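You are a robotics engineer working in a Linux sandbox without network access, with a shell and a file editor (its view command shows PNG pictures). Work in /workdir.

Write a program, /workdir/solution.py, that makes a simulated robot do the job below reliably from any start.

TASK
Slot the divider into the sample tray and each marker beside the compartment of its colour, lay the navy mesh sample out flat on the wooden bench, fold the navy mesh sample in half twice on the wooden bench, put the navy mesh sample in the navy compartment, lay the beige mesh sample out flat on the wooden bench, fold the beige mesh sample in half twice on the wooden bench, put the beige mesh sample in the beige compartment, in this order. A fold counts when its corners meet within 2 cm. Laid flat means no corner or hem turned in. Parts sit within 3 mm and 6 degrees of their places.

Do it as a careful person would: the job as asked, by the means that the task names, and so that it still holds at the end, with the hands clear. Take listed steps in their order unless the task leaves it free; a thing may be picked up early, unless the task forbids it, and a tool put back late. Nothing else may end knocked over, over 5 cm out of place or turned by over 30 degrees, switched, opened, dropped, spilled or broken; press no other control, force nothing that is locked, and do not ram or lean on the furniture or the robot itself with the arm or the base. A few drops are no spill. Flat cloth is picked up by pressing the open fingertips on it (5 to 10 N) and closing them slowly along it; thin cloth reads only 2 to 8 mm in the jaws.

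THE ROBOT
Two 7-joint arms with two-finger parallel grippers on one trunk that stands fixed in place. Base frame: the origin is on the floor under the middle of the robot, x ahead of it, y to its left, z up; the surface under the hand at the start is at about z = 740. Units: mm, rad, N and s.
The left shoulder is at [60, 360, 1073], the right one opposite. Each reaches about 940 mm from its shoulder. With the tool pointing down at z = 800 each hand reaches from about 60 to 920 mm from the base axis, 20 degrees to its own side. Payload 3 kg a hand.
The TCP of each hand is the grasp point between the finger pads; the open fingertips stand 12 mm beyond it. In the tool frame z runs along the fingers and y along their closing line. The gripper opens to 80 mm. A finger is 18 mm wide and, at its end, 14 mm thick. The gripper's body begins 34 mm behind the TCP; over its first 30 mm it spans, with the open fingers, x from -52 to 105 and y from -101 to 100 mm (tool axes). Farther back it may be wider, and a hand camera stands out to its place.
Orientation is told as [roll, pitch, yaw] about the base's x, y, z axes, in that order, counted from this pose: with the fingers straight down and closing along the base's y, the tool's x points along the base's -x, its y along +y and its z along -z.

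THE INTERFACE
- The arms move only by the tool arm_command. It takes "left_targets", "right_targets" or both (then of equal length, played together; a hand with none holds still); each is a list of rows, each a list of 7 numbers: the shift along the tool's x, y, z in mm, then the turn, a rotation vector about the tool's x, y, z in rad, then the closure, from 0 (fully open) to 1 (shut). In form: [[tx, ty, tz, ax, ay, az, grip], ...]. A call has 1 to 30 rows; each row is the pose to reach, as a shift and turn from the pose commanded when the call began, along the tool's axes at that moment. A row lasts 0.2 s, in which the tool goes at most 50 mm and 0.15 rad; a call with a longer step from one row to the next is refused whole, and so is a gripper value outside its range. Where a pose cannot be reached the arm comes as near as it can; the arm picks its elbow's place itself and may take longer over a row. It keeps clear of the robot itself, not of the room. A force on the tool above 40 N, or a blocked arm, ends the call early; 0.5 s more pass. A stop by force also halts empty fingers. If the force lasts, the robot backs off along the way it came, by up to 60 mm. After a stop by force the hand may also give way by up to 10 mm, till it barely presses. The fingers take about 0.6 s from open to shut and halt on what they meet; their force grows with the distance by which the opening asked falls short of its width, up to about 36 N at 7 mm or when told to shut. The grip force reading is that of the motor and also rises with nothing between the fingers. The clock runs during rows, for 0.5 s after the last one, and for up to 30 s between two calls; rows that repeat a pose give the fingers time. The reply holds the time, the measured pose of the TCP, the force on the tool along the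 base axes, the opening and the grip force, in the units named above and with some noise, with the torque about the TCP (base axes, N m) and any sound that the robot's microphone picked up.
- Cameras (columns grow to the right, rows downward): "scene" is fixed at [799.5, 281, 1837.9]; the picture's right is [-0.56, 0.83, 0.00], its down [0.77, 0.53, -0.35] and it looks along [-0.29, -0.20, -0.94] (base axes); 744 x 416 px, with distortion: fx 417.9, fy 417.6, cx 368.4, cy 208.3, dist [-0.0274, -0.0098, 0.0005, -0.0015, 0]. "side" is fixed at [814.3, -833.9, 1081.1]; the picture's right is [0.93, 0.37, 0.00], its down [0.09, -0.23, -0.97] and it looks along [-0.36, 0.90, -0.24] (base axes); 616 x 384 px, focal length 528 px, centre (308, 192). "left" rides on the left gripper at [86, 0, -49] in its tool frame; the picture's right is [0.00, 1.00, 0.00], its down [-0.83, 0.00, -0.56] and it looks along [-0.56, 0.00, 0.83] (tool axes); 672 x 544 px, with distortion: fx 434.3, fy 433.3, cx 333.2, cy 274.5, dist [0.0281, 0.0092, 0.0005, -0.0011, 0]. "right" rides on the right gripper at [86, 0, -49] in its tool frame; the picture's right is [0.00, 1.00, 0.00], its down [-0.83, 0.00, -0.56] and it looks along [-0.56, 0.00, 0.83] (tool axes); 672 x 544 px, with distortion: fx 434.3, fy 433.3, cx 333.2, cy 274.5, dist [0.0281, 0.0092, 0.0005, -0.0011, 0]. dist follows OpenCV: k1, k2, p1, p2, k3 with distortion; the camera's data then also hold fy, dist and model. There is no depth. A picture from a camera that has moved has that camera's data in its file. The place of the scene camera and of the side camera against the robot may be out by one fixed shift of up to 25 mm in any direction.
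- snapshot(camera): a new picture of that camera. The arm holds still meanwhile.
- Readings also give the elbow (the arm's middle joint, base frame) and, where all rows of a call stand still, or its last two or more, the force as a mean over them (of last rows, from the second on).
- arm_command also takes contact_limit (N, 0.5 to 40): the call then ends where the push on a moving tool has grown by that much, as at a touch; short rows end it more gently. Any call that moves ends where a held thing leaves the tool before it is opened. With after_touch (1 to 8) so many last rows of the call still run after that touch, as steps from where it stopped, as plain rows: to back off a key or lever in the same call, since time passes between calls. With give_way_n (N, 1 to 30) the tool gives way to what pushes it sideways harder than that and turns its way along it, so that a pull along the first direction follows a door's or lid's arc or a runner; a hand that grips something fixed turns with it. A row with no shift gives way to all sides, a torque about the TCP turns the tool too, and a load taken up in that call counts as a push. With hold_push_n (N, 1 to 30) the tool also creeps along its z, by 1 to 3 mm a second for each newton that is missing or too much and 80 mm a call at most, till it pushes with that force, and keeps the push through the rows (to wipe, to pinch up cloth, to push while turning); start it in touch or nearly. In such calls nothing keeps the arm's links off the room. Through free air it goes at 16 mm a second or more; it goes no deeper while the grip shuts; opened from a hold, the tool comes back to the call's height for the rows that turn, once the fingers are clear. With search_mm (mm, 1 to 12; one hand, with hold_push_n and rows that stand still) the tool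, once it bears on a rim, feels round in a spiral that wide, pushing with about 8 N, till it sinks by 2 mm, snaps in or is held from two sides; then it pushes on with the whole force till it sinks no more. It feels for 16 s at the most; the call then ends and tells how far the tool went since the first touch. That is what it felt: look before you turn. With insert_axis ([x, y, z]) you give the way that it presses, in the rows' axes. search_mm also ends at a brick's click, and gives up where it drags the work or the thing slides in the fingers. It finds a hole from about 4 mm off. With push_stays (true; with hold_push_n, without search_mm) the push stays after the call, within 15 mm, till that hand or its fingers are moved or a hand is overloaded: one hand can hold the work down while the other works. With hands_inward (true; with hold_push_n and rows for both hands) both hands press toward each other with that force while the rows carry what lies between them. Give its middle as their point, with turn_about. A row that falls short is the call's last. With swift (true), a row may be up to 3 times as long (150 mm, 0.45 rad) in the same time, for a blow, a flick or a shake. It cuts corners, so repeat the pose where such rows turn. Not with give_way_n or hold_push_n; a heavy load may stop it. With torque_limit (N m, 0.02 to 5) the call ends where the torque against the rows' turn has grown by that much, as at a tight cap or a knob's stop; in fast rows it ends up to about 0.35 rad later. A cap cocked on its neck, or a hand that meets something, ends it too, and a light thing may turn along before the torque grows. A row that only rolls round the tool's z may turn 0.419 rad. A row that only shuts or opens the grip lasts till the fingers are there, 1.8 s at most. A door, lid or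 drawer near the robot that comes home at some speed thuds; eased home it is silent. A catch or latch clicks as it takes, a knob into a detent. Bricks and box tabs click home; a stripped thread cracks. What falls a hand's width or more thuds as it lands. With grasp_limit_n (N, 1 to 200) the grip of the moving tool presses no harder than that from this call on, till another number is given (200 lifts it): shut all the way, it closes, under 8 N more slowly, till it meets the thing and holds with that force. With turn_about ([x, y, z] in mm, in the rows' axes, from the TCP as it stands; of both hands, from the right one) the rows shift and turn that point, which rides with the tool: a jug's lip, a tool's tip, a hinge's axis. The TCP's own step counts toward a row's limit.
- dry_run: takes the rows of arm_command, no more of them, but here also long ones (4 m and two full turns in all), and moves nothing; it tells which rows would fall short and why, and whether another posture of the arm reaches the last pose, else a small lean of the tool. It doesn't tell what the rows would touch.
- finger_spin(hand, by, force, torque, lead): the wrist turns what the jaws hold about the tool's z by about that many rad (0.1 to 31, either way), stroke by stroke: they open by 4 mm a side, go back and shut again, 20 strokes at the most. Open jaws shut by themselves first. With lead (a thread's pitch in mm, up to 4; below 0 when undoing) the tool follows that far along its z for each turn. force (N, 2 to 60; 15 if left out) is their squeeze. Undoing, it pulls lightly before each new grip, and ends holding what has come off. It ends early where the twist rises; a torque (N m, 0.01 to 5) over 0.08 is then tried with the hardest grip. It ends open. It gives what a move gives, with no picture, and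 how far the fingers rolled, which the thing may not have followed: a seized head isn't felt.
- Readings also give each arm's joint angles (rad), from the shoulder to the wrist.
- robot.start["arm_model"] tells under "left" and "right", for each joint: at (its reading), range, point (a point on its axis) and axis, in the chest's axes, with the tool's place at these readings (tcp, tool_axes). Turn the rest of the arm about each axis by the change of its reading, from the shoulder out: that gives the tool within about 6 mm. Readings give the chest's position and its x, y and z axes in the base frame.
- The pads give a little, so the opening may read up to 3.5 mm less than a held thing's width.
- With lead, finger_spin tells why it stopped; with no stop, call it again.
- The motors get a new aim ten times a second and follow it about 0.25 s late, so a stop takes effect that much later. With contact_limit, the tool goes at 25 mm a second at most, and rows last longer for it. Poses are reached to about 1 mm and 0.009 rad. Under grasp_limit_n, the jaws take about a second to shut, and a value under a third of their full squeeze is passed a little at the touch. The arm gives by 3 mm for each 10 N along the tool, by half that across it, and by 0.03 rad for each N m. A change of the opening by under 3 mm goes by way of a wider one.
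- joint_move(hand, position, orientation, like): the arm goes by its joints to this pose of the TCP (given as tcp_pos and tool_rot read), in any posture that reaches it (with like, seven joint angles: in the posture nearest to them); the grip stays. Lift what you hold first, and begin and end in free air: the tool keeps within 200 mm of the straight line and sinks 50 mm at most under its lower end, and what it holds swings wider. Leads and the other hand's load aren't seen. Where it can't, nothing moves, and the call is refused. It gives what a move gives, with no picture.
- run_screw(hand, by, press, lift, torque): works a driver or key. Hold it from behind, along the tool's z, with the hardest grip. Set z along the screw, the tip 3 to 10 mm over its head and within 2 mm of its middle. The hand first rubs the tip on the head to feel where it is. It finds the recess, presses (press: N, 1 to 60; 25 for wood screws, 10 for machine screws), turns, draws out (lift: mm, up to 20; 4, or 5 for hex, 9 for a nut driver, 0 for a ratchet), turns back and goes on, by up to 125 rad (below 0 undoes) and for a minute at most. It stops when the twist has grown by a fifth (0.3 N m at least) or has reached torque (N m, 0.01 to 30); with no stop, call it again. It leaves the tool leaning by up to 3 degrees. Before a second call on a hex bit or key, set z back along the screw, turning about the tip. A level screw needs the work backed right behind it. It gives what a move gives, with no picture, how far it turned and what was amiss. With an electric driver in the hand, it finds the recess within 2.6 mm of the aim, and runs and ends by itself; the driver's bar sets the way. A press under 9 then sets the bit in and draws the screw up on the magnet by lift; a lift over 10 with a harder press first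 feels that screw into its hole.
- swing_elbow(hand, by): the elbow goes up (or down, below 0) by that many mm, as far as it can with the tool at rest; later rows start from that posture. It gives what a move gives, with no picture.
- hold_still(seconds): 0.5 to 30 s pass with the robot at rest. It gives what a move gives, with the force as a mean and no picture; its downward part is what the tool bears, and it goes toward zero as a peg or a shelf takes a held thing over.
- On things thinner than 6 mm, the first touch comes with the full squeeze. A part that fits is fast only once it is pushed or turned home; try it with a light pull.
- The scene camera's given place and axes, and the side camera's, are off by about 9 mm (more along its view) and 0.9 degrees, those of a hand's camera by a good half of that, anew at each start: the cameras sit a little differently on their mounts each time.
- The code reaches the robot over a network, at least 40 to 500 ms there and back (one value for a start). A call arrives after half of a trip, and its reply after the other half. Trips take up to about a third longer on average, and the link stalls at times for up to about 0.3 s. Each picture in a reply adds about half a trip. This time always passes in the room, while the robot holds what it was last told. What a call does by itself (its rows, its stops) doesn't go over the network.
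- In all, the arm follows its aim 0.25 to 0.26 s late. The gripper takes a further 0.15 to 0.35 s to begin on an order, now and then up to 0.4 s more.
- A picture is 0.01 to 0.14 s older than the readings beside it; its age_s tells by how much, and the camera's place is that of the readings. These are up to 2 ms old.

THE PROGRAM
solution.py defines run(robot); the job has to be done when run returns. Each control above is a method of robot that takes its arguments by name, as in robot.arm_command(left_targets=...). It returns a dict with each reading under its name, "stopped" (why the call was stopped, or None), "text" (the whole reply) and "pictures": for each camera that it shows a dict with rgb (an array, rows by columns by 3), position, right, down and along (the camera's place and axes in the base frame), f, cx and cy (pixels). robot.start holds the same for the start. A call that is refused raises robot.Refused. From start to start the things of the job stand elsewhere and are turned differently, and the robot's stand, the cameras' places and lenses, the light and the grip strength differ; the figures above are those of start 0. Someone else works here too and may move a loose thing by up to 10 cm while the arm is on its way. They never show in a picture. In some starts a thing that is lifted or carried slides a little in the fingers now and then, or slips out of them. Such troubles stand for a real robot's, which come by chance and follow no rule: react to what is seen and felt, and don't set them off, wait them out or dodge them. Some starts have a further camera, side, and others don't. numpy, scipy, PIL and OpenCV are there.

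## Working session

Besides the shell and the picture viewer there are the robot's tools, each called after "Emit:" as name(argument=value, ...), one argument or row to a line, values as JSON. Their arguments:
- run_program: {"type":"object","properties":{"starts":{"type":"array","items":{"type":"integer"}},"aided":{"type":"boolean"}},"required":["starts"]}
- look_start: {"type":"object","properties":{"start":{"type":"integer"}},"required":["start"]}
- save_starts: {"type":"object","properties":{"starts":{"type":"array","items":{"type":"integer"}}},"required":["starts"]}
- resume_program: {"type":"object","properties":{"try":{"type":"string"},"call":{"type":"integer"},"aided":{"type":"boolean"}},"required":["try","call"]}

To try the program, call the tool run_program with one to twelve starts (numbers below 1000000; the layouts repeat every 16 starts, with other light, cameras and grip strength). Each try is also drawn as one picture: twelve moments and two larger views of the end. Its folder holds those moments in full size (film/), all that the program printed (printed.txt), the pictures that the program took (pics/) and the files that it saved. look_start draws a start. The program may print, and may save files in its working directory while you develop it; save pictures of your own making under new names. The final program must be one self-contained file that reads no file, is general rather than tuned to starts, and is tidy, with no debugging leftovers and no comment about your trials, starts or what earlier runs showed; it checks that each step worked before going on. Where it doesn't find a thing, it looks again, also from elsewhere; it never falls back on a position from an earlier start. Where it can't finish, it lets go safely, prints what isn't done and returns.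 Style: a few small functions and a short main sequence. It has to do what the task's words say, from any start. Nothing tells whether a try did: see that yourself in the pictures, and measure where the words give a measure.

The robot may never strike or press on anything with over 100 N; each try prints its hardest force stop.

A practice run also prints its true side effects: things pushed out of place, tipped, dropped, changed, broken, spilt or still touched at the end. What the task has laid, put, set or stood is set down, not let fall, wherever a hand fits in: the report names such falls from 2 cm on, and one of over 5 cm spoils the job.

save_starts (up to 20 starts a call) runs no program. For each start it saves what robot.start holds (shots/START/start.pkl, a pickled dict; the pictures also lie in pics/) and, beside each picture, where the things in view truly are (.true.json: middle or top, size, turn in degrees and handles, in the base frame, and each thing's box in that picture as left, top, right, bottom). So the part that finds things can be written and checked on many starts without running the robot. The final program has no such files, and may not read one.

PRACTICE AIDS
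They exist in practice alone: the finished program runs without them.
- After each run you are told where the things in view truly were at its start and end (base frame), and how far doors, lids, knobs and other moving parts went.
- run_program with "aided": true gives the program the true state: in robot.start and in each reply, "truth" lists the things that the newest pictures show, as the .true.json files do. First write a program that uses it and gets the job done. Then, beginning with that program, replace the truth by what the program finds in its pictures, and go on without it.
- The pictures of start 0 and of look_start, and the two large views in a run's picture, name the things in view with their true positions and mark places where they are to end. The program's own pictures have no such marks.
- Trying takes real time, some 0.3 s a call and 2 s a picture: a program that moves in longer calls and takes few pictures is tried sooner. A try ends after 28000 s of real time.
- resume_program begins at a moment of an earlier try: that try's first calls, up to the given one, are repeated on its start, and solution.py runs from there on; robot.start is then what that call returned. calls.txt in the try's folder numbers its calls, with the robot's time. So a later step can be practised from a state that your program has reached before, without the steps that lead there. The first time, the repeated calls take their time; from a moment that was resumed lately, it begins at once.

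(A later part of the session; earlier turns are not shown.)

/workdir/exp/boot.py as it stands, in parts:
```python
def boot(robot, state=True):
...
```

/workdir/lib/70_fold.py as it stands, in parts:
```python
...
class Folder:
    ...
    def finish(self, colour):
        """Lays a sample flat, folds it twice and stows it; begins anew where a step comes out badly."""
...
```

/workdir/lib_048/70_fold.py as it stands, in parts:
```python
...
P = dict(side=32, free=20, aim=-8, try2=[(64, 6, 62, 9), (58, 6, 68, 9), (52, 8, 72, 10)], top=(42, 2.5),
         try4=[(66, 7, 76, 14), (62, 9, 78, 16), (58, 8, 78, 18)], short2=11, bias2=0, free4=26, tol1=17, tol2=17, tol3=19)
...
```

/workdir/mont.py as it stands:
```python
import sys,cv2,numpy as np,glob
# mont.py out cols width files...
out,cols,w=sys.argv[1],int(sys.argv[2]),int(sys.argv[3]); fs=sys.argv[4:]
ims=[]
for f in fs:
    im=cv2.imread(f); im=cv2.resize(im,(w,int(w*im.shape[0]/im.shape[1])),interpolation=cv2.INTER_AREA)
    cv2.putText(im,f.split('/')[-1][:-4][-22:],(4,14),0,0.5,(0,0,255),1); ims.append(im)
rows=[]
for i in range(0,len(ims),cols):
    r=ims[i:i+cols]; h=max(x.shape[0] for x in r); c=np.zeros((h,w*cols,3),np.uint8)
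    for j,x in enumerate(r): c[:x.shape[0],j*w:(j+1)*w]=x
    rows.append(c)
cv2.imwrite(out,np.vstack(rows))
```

```bash
cd /workdir; sed -n 262,328p lib/70_fold.py; cat sq.py sm.sh mk.sh
```

```text
                break
        self.release(hands)

    # ------------------------------------------------------------ both hands together

    def width(self):
        return span(self.arms.pos("left"), self.arms.pos("right"))

    def sweep(self, way, width, aside=0, step=32, **options):
        """Takes both hands, side by side, through places given from the middle of the bare place, outward and up."""
        self.arms.glide({hand: [(self.middle + [x, aside + SIDE[hand] * width / 2, z], self.grips[hand]) for x, z in way] for hand in HANDS},
                        step=step, **options)
        return len(self.holding()) == 2 and all(abs(self.arms.pos(hand)[2] - BENCH - way[-1][1]) < 12 for hand in HANDS)

    def hang(self, pinches, place, most, aside=0):
        """Lifts the cloth in both hands and draws it taut, up to a width; returns how far apart they are, or 0 if one lost it."""
        arms, width = self.arms, self.width()
        start, angle = (arms.pos("left") + arms.pos("right")) / 2, bearing(arms.pos("left") - arms.pos("right"))
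        shift, turn, ways = self.middle + [place[0], aside, place[1]] - start, wrap(np.pi / 2 - angle), {}
        for hand, pinch in pinches.items():
            yaw = 0 if abs(pinch.yaw + turn) < 0.5 else pinch.yaw + turn
            ways[hand] = [(start + shift * [u, u, rise] + heading(angle + turn * u) * SIDE[hand] * width / 2,
                           spin([0, self.lean * u, 0]) @ tool(pinch.yaw + (yaw - pinch.yaw) * u, self.lean * np.cos(pinch.yaw) * (1 - u)))
                          for u, rise in ((0, 0.1), (0.3, 0.45), (0.65, 0.8), (1, 1))]
            self.grips[hand] = ways[hand][-1][1]
        held = arms.glide(ways, step=32) and len(self.holding()) == 2
        if held and most > width + 3:
            held = self.sweep([place], most, aside, step=4, contact_limit=2.5)
            log('taut', held, width, self.width())
            width = self.width() - 5 * bool(arms.now["stopped"])
        return width if held else 0

    def land(self, middle, along, forward, width, floor):
        """Brings a long hem down to just over its place and lets it go there."""
        axes, h = self.grip(bearing(along) - np.pi / 2), P['free']

        def pose(hand, height, short):
            return at(middle + along * SIDE[hand] * width / 2 - forward * (short + 0.43 * (h - 20)), floor + height) - axes[:, 2] * TIP, axes

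        self.arms.glide({hand: [pose(hand, *step) for step in ((h + 20, 13), (h + 3, 2), (h, 0))] for hand in HANDS}, step=8)
        self.let_spring({hand: along * SIDE[hand] for hand in HANDS}, floor)

    # ------------------------------------------------------------ laying flat

    def hem_pinches(self, sample, ways, missed=()):
        """Pinches for the ends of a long hem, and the first of these ways (1 is outward) that it can be laid by it."""
        for way in ways:
            for a, b in sample.long_hems():
                (left, left_leg), (right, right_leg) = [(a, 0), (b, 1)][::-way]
                yaw = wrap(bearing(left.point - right.point) - np.pi / 2)
                pinches = {"left": corner_pinch(left, left_leg, yaw), "right": corner_pinch(right, right_leg, yaw)}
                fresh = all(sum(span(pinch.point, spot) < 20 for spot in missed) < 2 for pinch in pinches.values())
                if abs(yaw) < 1.3 and fresh and self.can_pinch(pinches) and self.keeps_arms_apart(pinches):
                    return pinches, way
        return None, 0

    def first_workable(self, pairs):
        """The first pair of pinches that the two hands can make together, or None."""
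        far, close = {hand: [] for hand in HANDS}, []
        for pair in pairs:
            pair = sorted(pair, key=lambda pinch: -pinch.point[1])
            way = pair[0].point - pair[1].point
            if way[1] < 0.3 * span(way) or any(span(way, other) < 12 for other in close) \
                    or any(span(pinch.point, spot) < 12 for hand, pinch in zip(HANDS, pair) for spot in far[hand]):
                continue
            pair = {hand: pinch._replace(yaw=wrap(pinch.yaw, np.pi, bearing(way) - np.pi / 2 - 0.6 * SIDE[hand]))
                    for hand, pinch in zip(HANDS, pair)}
import sys,re,glob
for d in sorted(glob.glob('runs/%s_*'%sys.argv[1])):
  L=open(d+'/log.txt').read().split('\n'); out=['==',d[-3:]]
  for l in L:
    w=l.split()
    if l.startswith('RIGID'): out.append('R%.0f'%float(w[1]))
    elif l.startswith('lay '): out.append(w[1][0]+('' if w[1]!='hem' else w[2]))
    elif l.startswith('pinched'): out[-1]+=re.search(r'\[.*?\]',l).group().replace(' ','')
    elif l.startswith('FLAT'): out.append('\n  FLAT-%s@%.0f'%(w[1],float(w[2])))
    elif l.startswith(('STRIP','STACK')): out.append(w[0]+('+' if w[1]=='True' else '-'))
    elif l.startswith('STOWED'): out.append('STOWED@%.0f\n '%float(w[2]))
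    elif l.startswith(('SNAG','TROUBLE','CRASH','DONE')): out.append(l[:60])
    elif l.startswith('stowed'): out.append('stow')
  print(' '.join(out))
#!/bin/bash
# sm.sh run [pattern]: short logs of a run
date; for d in /workdir/runs/$1_*; do echo "== $(basename $d)"; grep -v "^  #" $d/log.txt | grep -E "${2:-.}" | sed 's/\.0\b//g' | cut -c1-${3:-130}; done
#!/bin/bash
cd /workdir; cat lib/00_head.py lib/dev.py $(ls lib/[1-8]*.py) $1 > solution.py; python3 -c "import ast;ast.parse(open('solution.py').read())"
```

```bash
cd /workdir; cat exp/g7.py; echo ------; cat exp/g8.py; echo -----; cat exp/boot.py; cat lib/10_arms.py
```

```text
def boot(robot, state=True):
    robot.start = {**pickle.load(open('/workdir/shots/%d/start.pkl' % startno(), 'rb')), **robot.start}
    c = Cell(robot)
    if not state: return c
    c.tray, lens, front = pickle.load(open('/workdir/state5.pkl', 'rb'))
    for h in HANDS: c.arms.lens[h][:] = lens[h]
    Folder.find_front = lambda s, b: front
    return c, Folder(c)
V4 = {'A': ((60, 7, 76, 14), 26), 'B': ((60, 7, 76, 14), -2), 'C': ((60, 14, 78, 14), 26), 'D': ((60, 7, 76, 14), 17), 'E': ((66, 3, 72, 14), 22)}
def shuttle(f, colour, stack, names):
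    """stack on the bench -> tray -> bench ..., as long as it stays neat"""
    corner, legs = stack; floor = BENCH; bench = (corner.copy(), legs.copy())
    centre, frame = f.cell.tray; home = frame.T[:2] * np.sign(frame[0, 0]); goal = centre + frame @ COMPARTMENT[colour] - [78, 94] @ home
    for n in names:
        P['try4'][0], P['free4'] = V4[n]
        g, h, nf = (goal, home, BENCH + 6) if floor == BENCH else (*bench, BENCH)
        if not f.carry_stack(colour, corner, legs, floor, g, h, nf):
            log('SHUTTLE', n, 'nopinch'); return
        end = f.inspect(colour, g, h, 4, nf)
        log('SHUTTLE', n, 's%02d' % NSHOW[0], NOB[0] + 1, nf - BENCH, end and (end[0] - g) @ h.T, end and end[1])
        oblique(f, colour, g)
        if not end or span(np.maximum(end[1], 0)) > 24: return
        corner, legs, floor = end[0], h, nf
@guarded
def run(robot):
    global LIMIT; LIMIT = 1000
    c, f = boot(robot); colour = 'navy'; f.last_seen[colour] = f.middle + [0, 27, 0]
    P.update(tol1=22, tol2=30)
    hem = f.lay_flat(colour)
    strip = f.fold_first(colour, hem); log('STRIP', strip)
    stack = strip and f.fold_second(colour, *strip); log('STACK', stack)
    if stack: shuttle(f, colour, stack, 'AAA')
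------
def shots(f, tag):
    for h in HANDS: keep('p%02d_%s_%s' % (next(CNT), tag, h[0]), f.arms.photo(h))
import itertools; CNT = itertools.count()
def land2(f, middle, along, width, how):
    arms, forward, axes = f.arms, -np.cross(along, UP), f.grip(bearing(along) - np.pi / 2)
    def pose(hand, height, short, out=0):
        return at(middle + along * SIDE[hand] * (width / 2 + out) - forward * short, BENCH + 3 + height) - axes[:, 2] * TIP, axes
    h = 18 if how == 'draw' else how; s = 0.43 * (h - 20)
    arms.glide({hand: [pose(hand, *step) for step in ((h + 20, s + 13), (h + 3, s + 2), (h, s))] for hand in HANDS}, step=8)
    if how == 'draw':
        arms.move('left', gap=13); shots(f, 'loose')
        arms.move('left', *pose('left', h, s, 28), step=6); keep('p%02d_half_l' % next(CNT), arms.photo('left'))
        arms.move('left', *pose('left', h, s, 58), step=6); keep('p%02d_out_l' % next(CNT), arms.photo('left'))
        arms.glide({'left': [pose('left', 32, s, 58), pose('left', 32, s, 25)]}, step=15)
        arms.touch('left', pose('left', 0, s, 25)[0], limit=3)
        arms.move('right', gap=13)
        arms.move('right', *pose('right', h, s, 58), step=6); keep('p%02d_out_r' % next(CNT), arms.photo('right'))
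        arms.glide({hand: [(arms.pos(hand) + UP * 30,), pose(hand, 110, 10, 20) + (76,)] for hand in HANDS}, step=20)
    else:
        arms.glide({hand: [(None, None, 76)] for hand in HANDS})
        arms.glide({hand: [(arms.pos(hand) + UP * 30,), pose(hand, 110, 10, 20)] for hand in HANDS}, step=20)
    shots(f, 'end%s' % how)
    for k in range(3):
        arms.glide({hand: [pose(hand, 40, 0, 20) + (76,), pose(hand, 15, 0, 20), (None, None, SHUT)] for hand in HANDS}, step=25, rows=3)
        got = f.holding(); log('REGRASP', how, k, [arms.width(h) for h in HANDS])
        arms.glide({hand: [pose(hand, 42, 4, 16), (None, None, 76)] for hand in HANDS}, step=12, rows=3)
        if not got: break
        arms.glide({hand: [pose(hand, 110, 10, 20)] for hand in HANDS}, step=20); shots(f, 'rep')
@guarded
def run(robot):
    global LIMIT; LIMIT = 900
    c, f = boot(robot); colour = 'navy'; f.last_seen[colour] = f.middle + [0, 27, 0]; arms = f.arms
    hem = f.lay_flat(colour); f.pinch(hem, colour)
    width = f.hang(hem, (-160, 310), 0, FOLD_ASIDE)
    f.sweep([(-158, 305), (-105, 278), (-45, 242), (75, 155), (58, 128)], width, FOLD_ASIDE, step=28)
    below = f.lower_corners(colour, width); along = unit(below[0] - below[1]); across = np.cross(along, UP)
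    middle = np.mean(below, 0) + across * 13 - along * 4
    for how in ('draw', 12, 38, 'draw', 12):
        land2(f, middle, along, width, how)
        axes = f.grip(bearing(along) - np.pi / 2)
        def pose(hand, height, out): return at(middle + across * 3 + along * SIDE[hand] * out, BENCH + height) - axes[:, 2] * TIP, axes
        for force in (2, 1.2, 3):
            arms.glide({h: [pose(h, 25, 150) + (46,)] for h in HANDS}, step=15, rows=3)
            arms.glide({h: [pose(h, 7.5, 150)] for h in HANDS}, step=5, contact_limit=3)
            arms.glide({h: [(None,)] for h in HANDS}, rows=4, hold_push_n=force)
            arms.glide({h: [(arms.pos(h) - along * SIDE[h] * 17, None, SHUT)] for h in HANDS}, rows=10, hold_push_n=force)
            log('REPINCH', force, [arms.width(h) for h in HANDS])
            if all(2.2 < arms.width(h) < 7.7 for h in HANDS): break
            f.unpinch({h: along * SIDE[h] * 17 for h in HANDS}, 46, 2)
        else: return
        width = f.width(); arms.glide({h: [(arms.pos(h) + UP * 45 + across * 18,)] for h in HANDS}, step=12)
-----
def boot(robot, state=True):
    robot.start = {**pickle.load(open('/workdir/shots/%d/start.pkl' % startno(), 'rb')), **robot.start}
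    c = Cell(robot)
    if not state: return c
    c.tray, lens, front = pickle.load(open('/workdir/state5.pkl', 'rb'))
    for h in HANDS: c.arms.lens[h][:] = lens[h]
    Folder.find_front = lambda s, b: front
    return c, Folder(c)
# ---------------------------------------------------------------- arms

class Arms:
    """Moves the hands to poses in the base frame and keeps the newest readings."""

    def __init__(self, robot):
        self.robot = robot
        self.now = robot.start
        self.chest = np.array(robot.start["chest position"])
        self.model = robot.start["arm_model"]
        self.gap = {hand: min(80.0, robot.start[hand + "_grip_width"]) for hand in HANDS}
        self.lens = {hand: np.zeros(6) for hand in HANDS}
        self.parking = {hand: vec(400, 690 * SIDE[hand], BENCH + 380) for hand in HANDS}

    def pos(self, hand):
        return np.array(self.now[hand + "_tcp_pos"])

    def axes(self, hand):
        roll, pitch, yaw = self.now[hand + "_tool_rot"]
        return tool(yaw, pitch, roll)

    def width(self, hand):
        return self.now[hand + "_grip_width"]

    def weight(self, hand):
        self.now = self.robot.hold_still(seconds=1.0)
        return -self.now.get(hand + "_mean force", self.now[hand + "_contact_force"])[2]

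    def shoulder(self, hand):
        return self.chest + self.model[hand]["point"][1]

    def forward(self, hand, joints, links=7):
        """The pose of the hand at these joint angles; with fewer links, the place of the joint after them."""
        model = self.model[hand]
        pos, axes = np.array([*model["point"], model["tcp"]][links]), np.array(model["tool_axes"]).T
        for i in reversed(range(links)):
            turn = spin(np.multiply(model["axis"][i], joints[i] - model["at"][i]))
            pos, axes = turn @ (pos - model["point"][i]) + model["point"][i], turn @ axes
        return pos + self.chest, axes

    def posture(self, hand, pos, axes):
        """Elbow-up joint angles for a pose, well inside their ranges and with the elbow clear of the trunk, or None."""
        low, high = np.array(self.model[hand]["range"]).T + [[0.12], [-0.12]]
        low[3] = 0.6
        swing = -SIDE[hand] * bearing(pos - self.shoulder(hand))
        roll = wrap(SIDE[hand] * (bearing(axes[:, 1]) - np.pi / 2) + swing, middle=(low[6] + high[6]) / 2)
        joints = easy = np.clip([swing, 0.3, 0, 1.9, 0, 1.0, roll], low + 0.01, high - 0.01)

        def misfit(joints, stiffness):
            p, a = self.forward(hand, joints)
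            return np.r_[p - pos, 200 * cv2.Rodrigues(a @ axes.T)[0].ravel(), (joints - easy) * [1, .1, 1.5, .1, 1, .1, .1] * stiffness]

        for stiffness in (30, 1):
            fit = least_squares(misfit, joints, bounds=(low, high), max_nfev=20, ftol=1e-3, args=[stiffness])
            joints = fit.x
        return joints if np.linalg.norm(fit.fun[:6]) < 2 and span(self.forward(hand, joints, 3)[0]) > 185 else None

    def reaches(self, hand, pos, axes):
        return self.posture(hand, pos, axes) is not None

    def apart(self, poses):
        """The least distance between the middle lines of the two forearms and wrists, at poses that they reach."""
        lines = []
        for hand, (pos, axes) in poses.items():
            joints = self.posture(hand, pos, axes)
            chain = [self.forward(hand, joints, links)[0] for links in (3, 5, 6)] + [pos - 100 * axes[:, 2]]
            lines.append(np.linspace(chain[:-1], chain[1:], 12).reshape(-1, 3))
        return np.linalg.norm(lines[0][:, None] - lines[1], axis=2).min()

    def glide(self, ways, step=35, rows=1, **options):
        """Takes each hand through its list of (position, axes, gap); what is None or left out stays."""
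        poses = {hand: [(self.pos(hand), self.axes(hand), self.gap[hand])] for hand in ways}
        for leg in zip(*ways.values()):
            starts = [poses[hand][-1] for hand in ways]
            ends = [[old if new is None else new for old, new in zip(start, (*goal, None, None))]
                    for start, goal in zip(starts, leg)]
            turns = [turn_of(a[1].T @ b[1]) for a, b in zip(starts, ends)]
            count = int(np.ceil(max(rows, *[np.linalg.norm(turn) / 0.14 for turn in turns],
                                    *[np.linalg.norm(b[0] - a[0]) / step for a, b in zip(starts, ends)])))
            for hand, a, b, turn in zip(ways, starts, ends, turns):
                poses[hand] += [(a[0] + (b[0] - a[0]) * u, a[1] @ spin(turn * u), a[2] + (b[2] - a[2]) * u)
                                for u in np.arange(1, count + 1) / count]
        for first in range(0, len(poses[hand]) - 1, 30):
            targets = {}
            for hand, path in poses.items():
                origin, frame, _ = path[first]
                targets[hand + "_targets"] = [
                    [*(frame.T @ (p - origin)).tolist(), *turn_of(frame.T @ a).tolist(), float(np.clip(1 - gap / 80, 0, 1))]
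                    for p, a, gap in path[first + 1:first + 31]]
                self.gap[hand] = path[first:first + 31][-1][2]
            self.now = self.robot.arm_command(**targets, **options)
            if self.now["stopped"]:
                return False
        return True

    def move(self, hand, pos=None, axes=None, gap=None, **options):
        return self.glide({hand: [(pos, axes, gap)]}, **options)

    def shift(self, hand, by, **options):
        return self.move(hand, self.pos(hand) + by, **options)

    def settle(self, hand, pos, axes):
        """Moves to a pose, and again while it is off by over a millimetre."""
        for _ in range(3):
            if not self.move(hand, pos, axes, step=20, rows=3) or np.linalg.norm(pos - self.pos(hand)) < 1:
                break

    def touch(self, hand, pos, axes=None, limit=4):
        """Moves gently toward a pose; tells whether it met something on the way."""
        return not self.move(hand, pos, axes, step=5, contact_limit=limit)

    def carry(self, hand, pos, axes):
        """Goes straight to a pose; the hand turns the way round that its wrist allows."""
        start, joints = self.pos(hand), np.array(self.now[hand + "_joint angles"])
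        change = self.posture(hand, pos, axes)
        if change is None:
            return False
        way = [(start + (pos - start) * u, self.forward(hand, joints + (change - joints) * u)[1]) for u in (1 / 3, 2 / 3)]
        return self.glide({hand: way + [(pos, axes)]}, step=30) and np.linalg.norm(pos - self.pos(hand)) < 15

    def travel(self, hand, pos, axes):
        """Goes through free air to a pose, and arrives with the elbow up."""
        joints = self.posture(hand, pos, axes)
        if joints is None:
            return False
        if self.pos(hand)[2] < BENCH + 170:
            self.move(hand, at(self.pos(hand), BENCH + 180))
        above = at(pos, max(pos[2], BENCH + 180))
        angles = Rotation.from_matrix(axes * [-1, 1, -1]).as_euler("xyz")
        try:
            self.now = self.robot.joint_move(hand=hand, position=above.tolist(), orientation=angles.tolist(),
                                             like=joints.tolist())
        except self.robot.Refused as why:
            log('refused', why)
            return False
        if above[2] > pos[2]:
            self.move(hand, pos, axes)
        return np.linalg.norm(pos - self.pos(hand)) < 15

    def park(self, hand):
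        if np.linalg.norm(self.pos(hand) - self.parking[hand]) > 30:
            self.travel(hand, self.parking[hand], tool(0.3 * SIDE[hand]))

    def photo(self, hand):
        return View(self.robot.snapshot(camera=hand)["pictures"][hand], self.lens[hand])

    def look(self, hand, spot, distance, tilt=0.2, yaw=0.0):
        """A picture of a spot; the view slants more and more till the arm can take it."""
        for slant in np.arange(tilt, 1.0, 0.1):
            axes = tool(yaw, LENS_PITCH - slant - 0.13)
            camera = spot + distance * (UP * np.cos(slant) - heading(yaw) * np.sin(slant))
            if self.travel(hand, camera - axes @ LENS, axes):
                self.now = self.robot.hold_still(seconds=0.5)
                return self.photo(hand)
        return None

    def scan(self, hand, spot, distance, tilt=0.12, yaw=0.0):
        """Three pictures of a spot from places close together, for heights; none if the arm can't take them."""
        views = [self.look(hand, spot, distance, tilt, yaw)]
        if not views[0]:
            return []
        start = self.pos(hand)
        for step in ([-0.06, -0.03, 0], [-0.05, 0.17, 0]):
            self.glide({hand: [(start + yawed(yaw) @ step * distance,), (None,)]}, rows=2)
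            views.append(self.photo(hand))
        return views
```

```bash
cd /workdir; cat exp/boot.py > exp/g9.py; cat >> exp/g9.py <<'E'
@guarded
def run(robot):
    global LIMIT; LIMIT = 750
    c, f = boot(robot); colour = 'navy'; f.last_seen[colour] = f.middle + [0, 27, 0]
    P.update(tol1=19, tol2=22, tol3=25)
    f.finish(colour)
E
./mk.sh exp/g9.py
```

```text
(no output)
```

Emit:
resume_program(
  try="037_start5",
  call=34,
)

```text
start 5: the program ran to its end; ended at 328 s after 155 calls; force stops 0; side effects: none; picture: runs/050_start5/film.png
truly, at the start (base frame, mm): tray divider middle [758.0, -1.0, 767.0], turned -94.0 degrees; navy marker middle [673.0, -82.0, 770.0], turned -8.0 degrees; beige marker middle [709.0, 122.0, 770.0], turned -82.0 degrees; navy mesh sample middle [406.0, 356.0, 756.0]; wooden bench top [673.0, -210.0, 740.0], turned -90.0 degrees; navy compartment top [453.0, -319.0, 746.0], turned -90.0 degrees; beige mesh sample middle [724.0, 351.0, 756.0]; beige compartment top [653.0, -319.0, 746.0], turned -90.0 degrees; sample tray middle [553.0, -350.0, 755.0], turned -90.0 degrees; divider rest middle [728.0, 1.0, 749.0], turned -94.0 degrees
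truly, at the end (base frame, mm): tray divider middle [758.0, -1.0, 767.0], turned -94.0 degrees; navy marker middle [665.0, -81.0, 769.0], turned -6.0 degrees; beige marker middle [709.0, 122.0, 770.0], turned -82.0 degrees; navy mesh sample middle [443.0, -314.0, 757.0]; wooden bench top [673.0, -210.0, 740.0], turned -90.0 degrees; navy compartment top [453.0, -319.0, 746.0], turned -90.0 degrees; beige mesh sample middle [724.0, 351.0, 756.0]; beige compartment top [653.0, -319.0, 746.0], turned -90.0 degrees; sample tray middle [553.0, -350.0, 755.0], turned -90.0 degrees
```

```bash
cd /workdir; ./sm.sh 050 . 170; cat t36.py; python3 t36.py 050 2 500
```

```text
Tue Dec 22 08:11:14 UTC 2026
== 050_start5
zone 263.142 22.46 0.069
see s01 navy 110877 True [433, 16] 378 302 90 [120, 120, 120, 120] FLAT
FLAT navy 12.734
still left [0.27, 1.48]
still right [0.61, 2.49]
pinched [6.6, 4.2] [[299, 152, 758], [300, -113, 756]] 6 0
below left [[-3, 1]]
below right [[-6, -5]]
spring [0, 0]
fold1 265.201 377.122 [405.44, 283.7, 743] [401.9, -93.41, 743] 32 36
inspect 2 s02 beyond [3, 7] exp [-2, 6] hump 5 z 8 8 turn -1
inspect 2 s03 beyond [6, 3] exp [6, 3] hump 4 z 7 7 turn -1
STRIP True
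still left [0.92, 0.35]
pinched [8.9] [[466, 215, 758]] 9 2
spring [4.4]
spring [0]
inspect 4 s04 beyond [3, 9] exp [-3, 14] hump 4 z 15 14 turn -3
see s05 navy 28812 True [477, 3] 194 156 86.8 [120, 114, 120, 120] 
fold2 [-4.98, 6.02] sides [153.02, 191.34] box [193.54, 156.25]
oblique 1
STACK True
tray_near 0.92 [-0.02, 0.07, 0]
still right [1.69, 0.68]
pinched [14.6] [[469, -12, 763]] 14 4
see s06 navy 28583 True [452, -319] 191 162 96.3 [120, 120] 
inspect 4 s07 beyond [-9, 40] exp [-3, 35] hump 10 z 22 15 turn 2
stowed [89.27, 100.63] [20.01, 28.42, 39.6] [5.95, -5.41] sides [160.98, 191.75] box [190.67, 161.52]
oblique 2
still right [4.65, 2]
pinched [14.4] [[445, -338, 769]] 14 4
see s08 navy 28443 True [445, -314] 193 158 102.3 [120, 120] 
inspect 4 s09 beyond [1, 11] exp [13, -4] hump 4 z 14 15 turn 11
stowed [97.17, 109.54] [20.15, 26.65, 47.84] [14.62, -12.4] sides [156.81, 193.7] box [192.57, 157.75]
oblique 3
STOWED navy 406.7
# obliques of a run
exec(open('kv.py').read()); import sys
ims=[]
for r in sorted(glob.glob(f'runs/{sys.argv[1]}_*')):
    for l in lines(r):
        if l.startswith('oblique'):
            n=int(l.split()[1]); ims.append(tag(crop(f'{r}/ob{n:02d}.pkl',(70,400,100,570),(376,264)),r[-3:]+' ob%d'%n,0.8))
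sheet(ims,int(sys.argv[2]),w=int(sys.argv[3])); print(len(ims))
3
```

View /workdir/v/a.png

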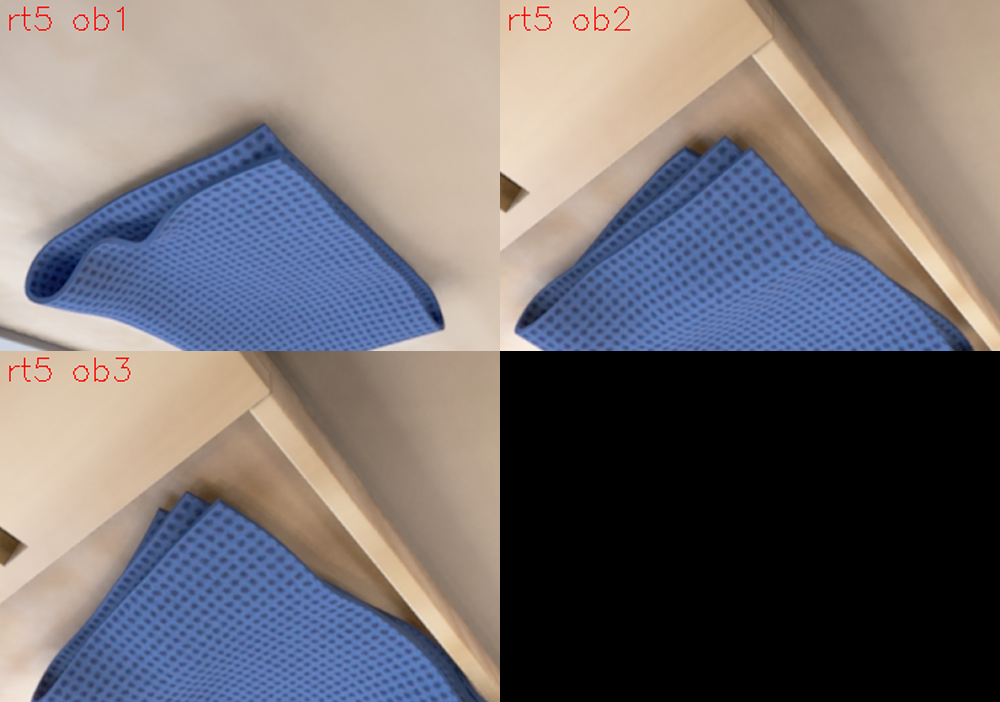

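```bash
cd /workdir; cat kv.py; cat ci.py; cat t35.py; python3 mont.py v/a.png 3 440 runs/050_start5/s05.jpg runs/050_start5/s06.jpg runs/050_start5/s08.jpg runs/050_start5/s04.jpg runs/050_start5/s07.jpg runs/050_start5/s09.jpg
```

```text
exec(open('/workdir/sv.py').read())
def kv(p):
    v=pickle.load(open(p,'rb')); K=v['inner']
    return View(dict(rgb=v['rgb'],position=v['place'],right=v['frame'][:,0],down=v['frame'][:,1],along=v['frame'][:,2],f=K[0,0],fy=K[1,1],cx=K[0,2],cy=K[1,2]),v['lens'])
import re, os
def hm(m,lo,span): return cv2.applyColorMap((np.clip((m.height-lo)/span,0,1)*255).astype(np.uint8),cv2.COLORMAP_TURBO)[...,::-1]
def gam(v): r=v.rgb; return 255*(r/255)**(0.6 if np.median(r[150:350,250:420])<110 else 1.3)
def crop(p,box=(90,390,130,530),size=(280,210)):
    if not os.path.exists(p): return np.zeros((size[1],size[0],3))
    return cv2.resize(gam(kv(p))[box[0]:box[1],box[2]:box[3]],size,interpolation=cv2.INTER_AREA)
def smp(pre,c,reach,z):
    V=[kv(f'{pre}_{k}.pkl') for k in range(3)]
    return Sample(V,c,V[0].on_plane(V[0].inner[:2,2]-[0,55],z)[0],reach,z)
import glob
def pic(run,L,i,g=0.65):
    n=sum(' snap ' in l for l in L[:i]); fs=sorted((f for f in glob.glob(f'{run}/pics/*.png') if not os.path.basename(f).startswith('000')),key=lambda f:int(os.path.basename(f).split('_')[0]))
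    return 255*(cv2.imread(fs[n-1])[...,::-1]/255.)**g
def tag(im,t,s=1.2):
    im=np.clip(im,0,255).astype(np.uint8).copy(); cv2.putText(im,str(t),(4,int(28*s)),0,s,(255,0,0),max(1,int(2.2*s))); return im
def lines(run): return open(run+'/log.txt').read().split('\n')
# ci.py RUN regex cols w : raw close-ups of inspect scans
exec(open('kv.py').read()); import sys
ims=[]
for r in sorted(glob.glob(f'runs/{sys.argv[1]}_*')):
    for l in lines(r):
        if re.match(sys.argv[2],l):
            n=re.search(r's\d\d',l).group(); v=kv(f'{r}/{n}_0.pkl')
            b=re.search(r'beyond (\[.*?\])',l); b=b.group(1).replace('.0','').replace(' ','') if b else '-'
            ims.append(tag(cv2.resize(gam(v)[110:350,190:480],(290,240)),r[-3:]+n+b,0.8))
sheet(ims,int(sys.argv[3]),w=int(sys.argv[4])); print(len(ims))
# offline inspect on saved 4-layer close-ups
exec(open('kv.py').read()); import sys
log=lambda *a: print(*[np.round(x,1).tolist() if isinstance(x,np.ndarray) else x for x in a]); NSHOW=[0]
for r,n,fl,w in [('046_start314',8,0,0),('046_start314',10,6,9),('046_start314',26,0,0),('046_start314',28,6,27),('046_start322',27,0,0),('046_start322',29,6,28),('046_start323',6,0,0),('046_start323',8,6,7),('047_start5',4,0,0),('047_start5',5,6,0)]:
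    V=[kv(f'runs/{r}/s{n:02d}_{k}.pkl') for k in range(3)]; c='navy' if np.median(V[0].blue[250:350,330:400])>0.4 else 'beige'
    z=740+fl+14.4; spot=V[0].on_plane(V[0].inner[:2,2]-[0,57],z)[0]; NSHOW[0]=n
    f=Folder.__new__(Folder); f.scan=lambda *a: Sample(V,c,spot,110,z)
    print(r,end=' '); e=f.inspect(c,spot-[20,20,0],np.eye(3)[:2],4,740+fl)
    if e:
        m=smp(f'runs/{r}/s{w:02d}',c,200,759) if w else f.scan()
        print('    ', m.sides(e.point,e.legs).round(), np.round(m.box()[3:]))
```

View /workdir/v/a.png

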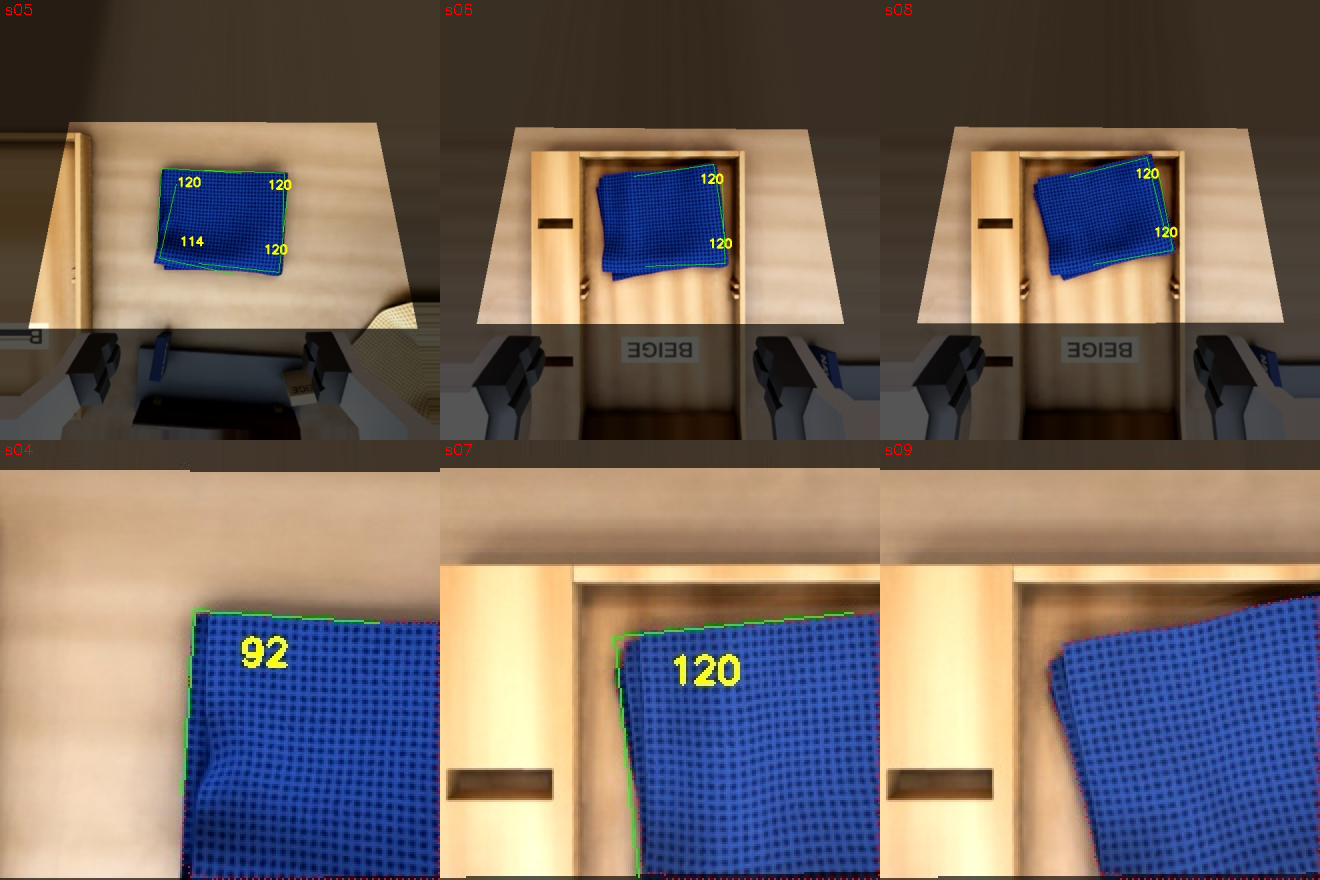

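```bash
cd /workdir; for r in 046 047 048; do for d in runs/${r}_*; do grep -v "^  #" $d/log.txt | grep -B4 -E "^stowed" | grep -E "^(see|stowed|pinched|inspect)" | sed 's/\.0\b//g' | cut -c1-150 | sed "s/^/${d: -3} /"; done; done
```

```text
314 pinched [15.2] [[459, 7, 763]] 14 4
314 see s09 navy 28548 True [443, -324] 189 156 90 [100, 108, 120, 120] 
314 inspect 4 s10 beyond [7, 9] exp [7, 6] hump 7 z 14 16
314 stowed [81.84, 100.51] [19.32, 27.44, 43.16] [-0.78, -3.03]
314 pinched [15.8] [[459, -8, 763]] 14 4
314 see s27 beige 27775 True [640, -317] 193 161 92.7 [44, 108, 120, 116] 
314 inspect 4 s28 beyond [10, 7] exp [2, 22] hump 33 z 38 16
314 stowed [88.65, 99.16] [24.58, 33.75, 53.5] None
322 pinched [18.3] [[462, -6, 763]] 14 4
322 see s28 navy 27687 True [445, -331] 187 153 91.3 [120, 120, 120, 120] 
322 inspect none None [370.07, -427.55, 760.4]
322 stowed [78.04, 113.04] [24.02, 28.56, 38.8] None
323 pinched [16.7] [[469, -162, 763]] 14 4
323 see s07 navy 27724 True [447, -480] 196 159 84.6 [120, 120] 
323 inspect 4 s08 beyond [3, 33] exp [-4, 34] hump 12 z 26 23
323 stowed [85.32, 116.84] [29.69, 36.81, 48.58] None
324 pinched [16.8] [[510, -23, 762]] 14 4
324 see s32 navy 28409 True [496, -325] 193 159 92 [120, 120, 120] 
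324 inspect 4 s33 beyond [3, 4] exp [8, 1] hump 13 z 14 15 turn 5
324 stowed [81.14, 95.66] [23.24, 32.19, 46.21] [5.37, -2.29] sides [153.4, 187.17] box [193.38, 158.88]
327 pinched [17.8] [[521, -66, 763]] 14 4
327 see s14 navy 28675 True [489, -361] 191 157 90 [120, 120, 120, 120] 
327 inspect 4 s15 beyond [3, 7] exp [5, 5] hump 10 z 14 14 turn 2
327 stowed [79.28, 95.07] [20.7, 28.94, 42.05] [1.83, -1.78] sides [151.37, 188.76] box [191, 157]
329 pinched [18.9] [[528, -72, 763]] 14 4
329 see s21 navy 27333 True [501, -368] 187 159 93.2 [60, 120, 120] 
329 inspect 4 s22 beyond [3, 33] exp [7, 43] hump 18 z 30 15 turn 0
329 stowed [86.36, 97.59] [31.8, 34.84, 40.98] None sides None box [187.45, 158.57]
330 pinched [15.3] [[461, 2, 763]] 16 4
330 see s11 navy 28045 True [444, -318] 191 161 101 [52, 72, 120, 120] 
330 inspect 4 s12 beyond [8, 20] exp [21, 8] hump 12 z 21 15 turn 12
330 stowed [97.03, 102.62] [26.22, 34.14, 42.6] [15.47, -8.79] sides [157.06, 181.39] box [191.03, 160.72]
330 pinched [16.3] [[481, -4, 763]] 16 4
330 see s22 beige 27625 True [642, -321] 197 161 93.5 [64, 120, 112] 
330 inspect 4 s23 beyond [1, 27] exp [1, 40] hump 32 z 45 15 turn 0
330 stowed [89.99, 93.71] [29.22, 38.27, 54.76] None sides None box [197.18, 160.64]
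331 pinched [16.3] [[517, -76, 763]] 14 4
331 see s18 navy 28342 True [496, -356] 191 158 90 [120, 120, 120] 
331 inspect 4 s19 beyond [1, 12] exp [2, 19] hump 23 z 31 15 turn 2
331 stowed [83.87, 101.33] [26.93, 35.54, 47.37] None sides None box [191, 158]
331 pinched [15.2] [[527, -59, 763]] 14 4
331 see s35 navy 28587 True [510, -342] 195 173 90 [108, 53, 120, 120] 
331 inspect 4 s36 beyond [2, 13] exp [8, 39] hump 19 z 22 15 turn 3
331 stowed [92.34, 115.93] [30.45, 36.82, 52.38] None sides None box [195, 173]
334 pinched [17.2] [[527, -46, 763]] 14 4
334 see s13 navy 28941 True [503, -340] 191 159 88.1 [120, 120, 120] 
334 inspect 4 s14 beyond [6, 7] exp [4, 8] hump 4 z 15 15 turn -1
334 stowed [78.82, 96.9] [20.65, 26.76, 43.6] [-1.92, 0.59] sides [153.94, 192.27] box [190.67, 159.41]
335 pinched [16.3] [[540, -44, 763]] 16 4
335 see s26 navy 29756 True [494, -357] 198 157 90.8 [120, 120, 120, 120] 
335 inspect none 4 s27 None [418.67, -458.23, 760.4]
335 stowed [83.56, 108.63] [21.18, 26.22, 42.45] None sides None box [197.95, 157.35]
```

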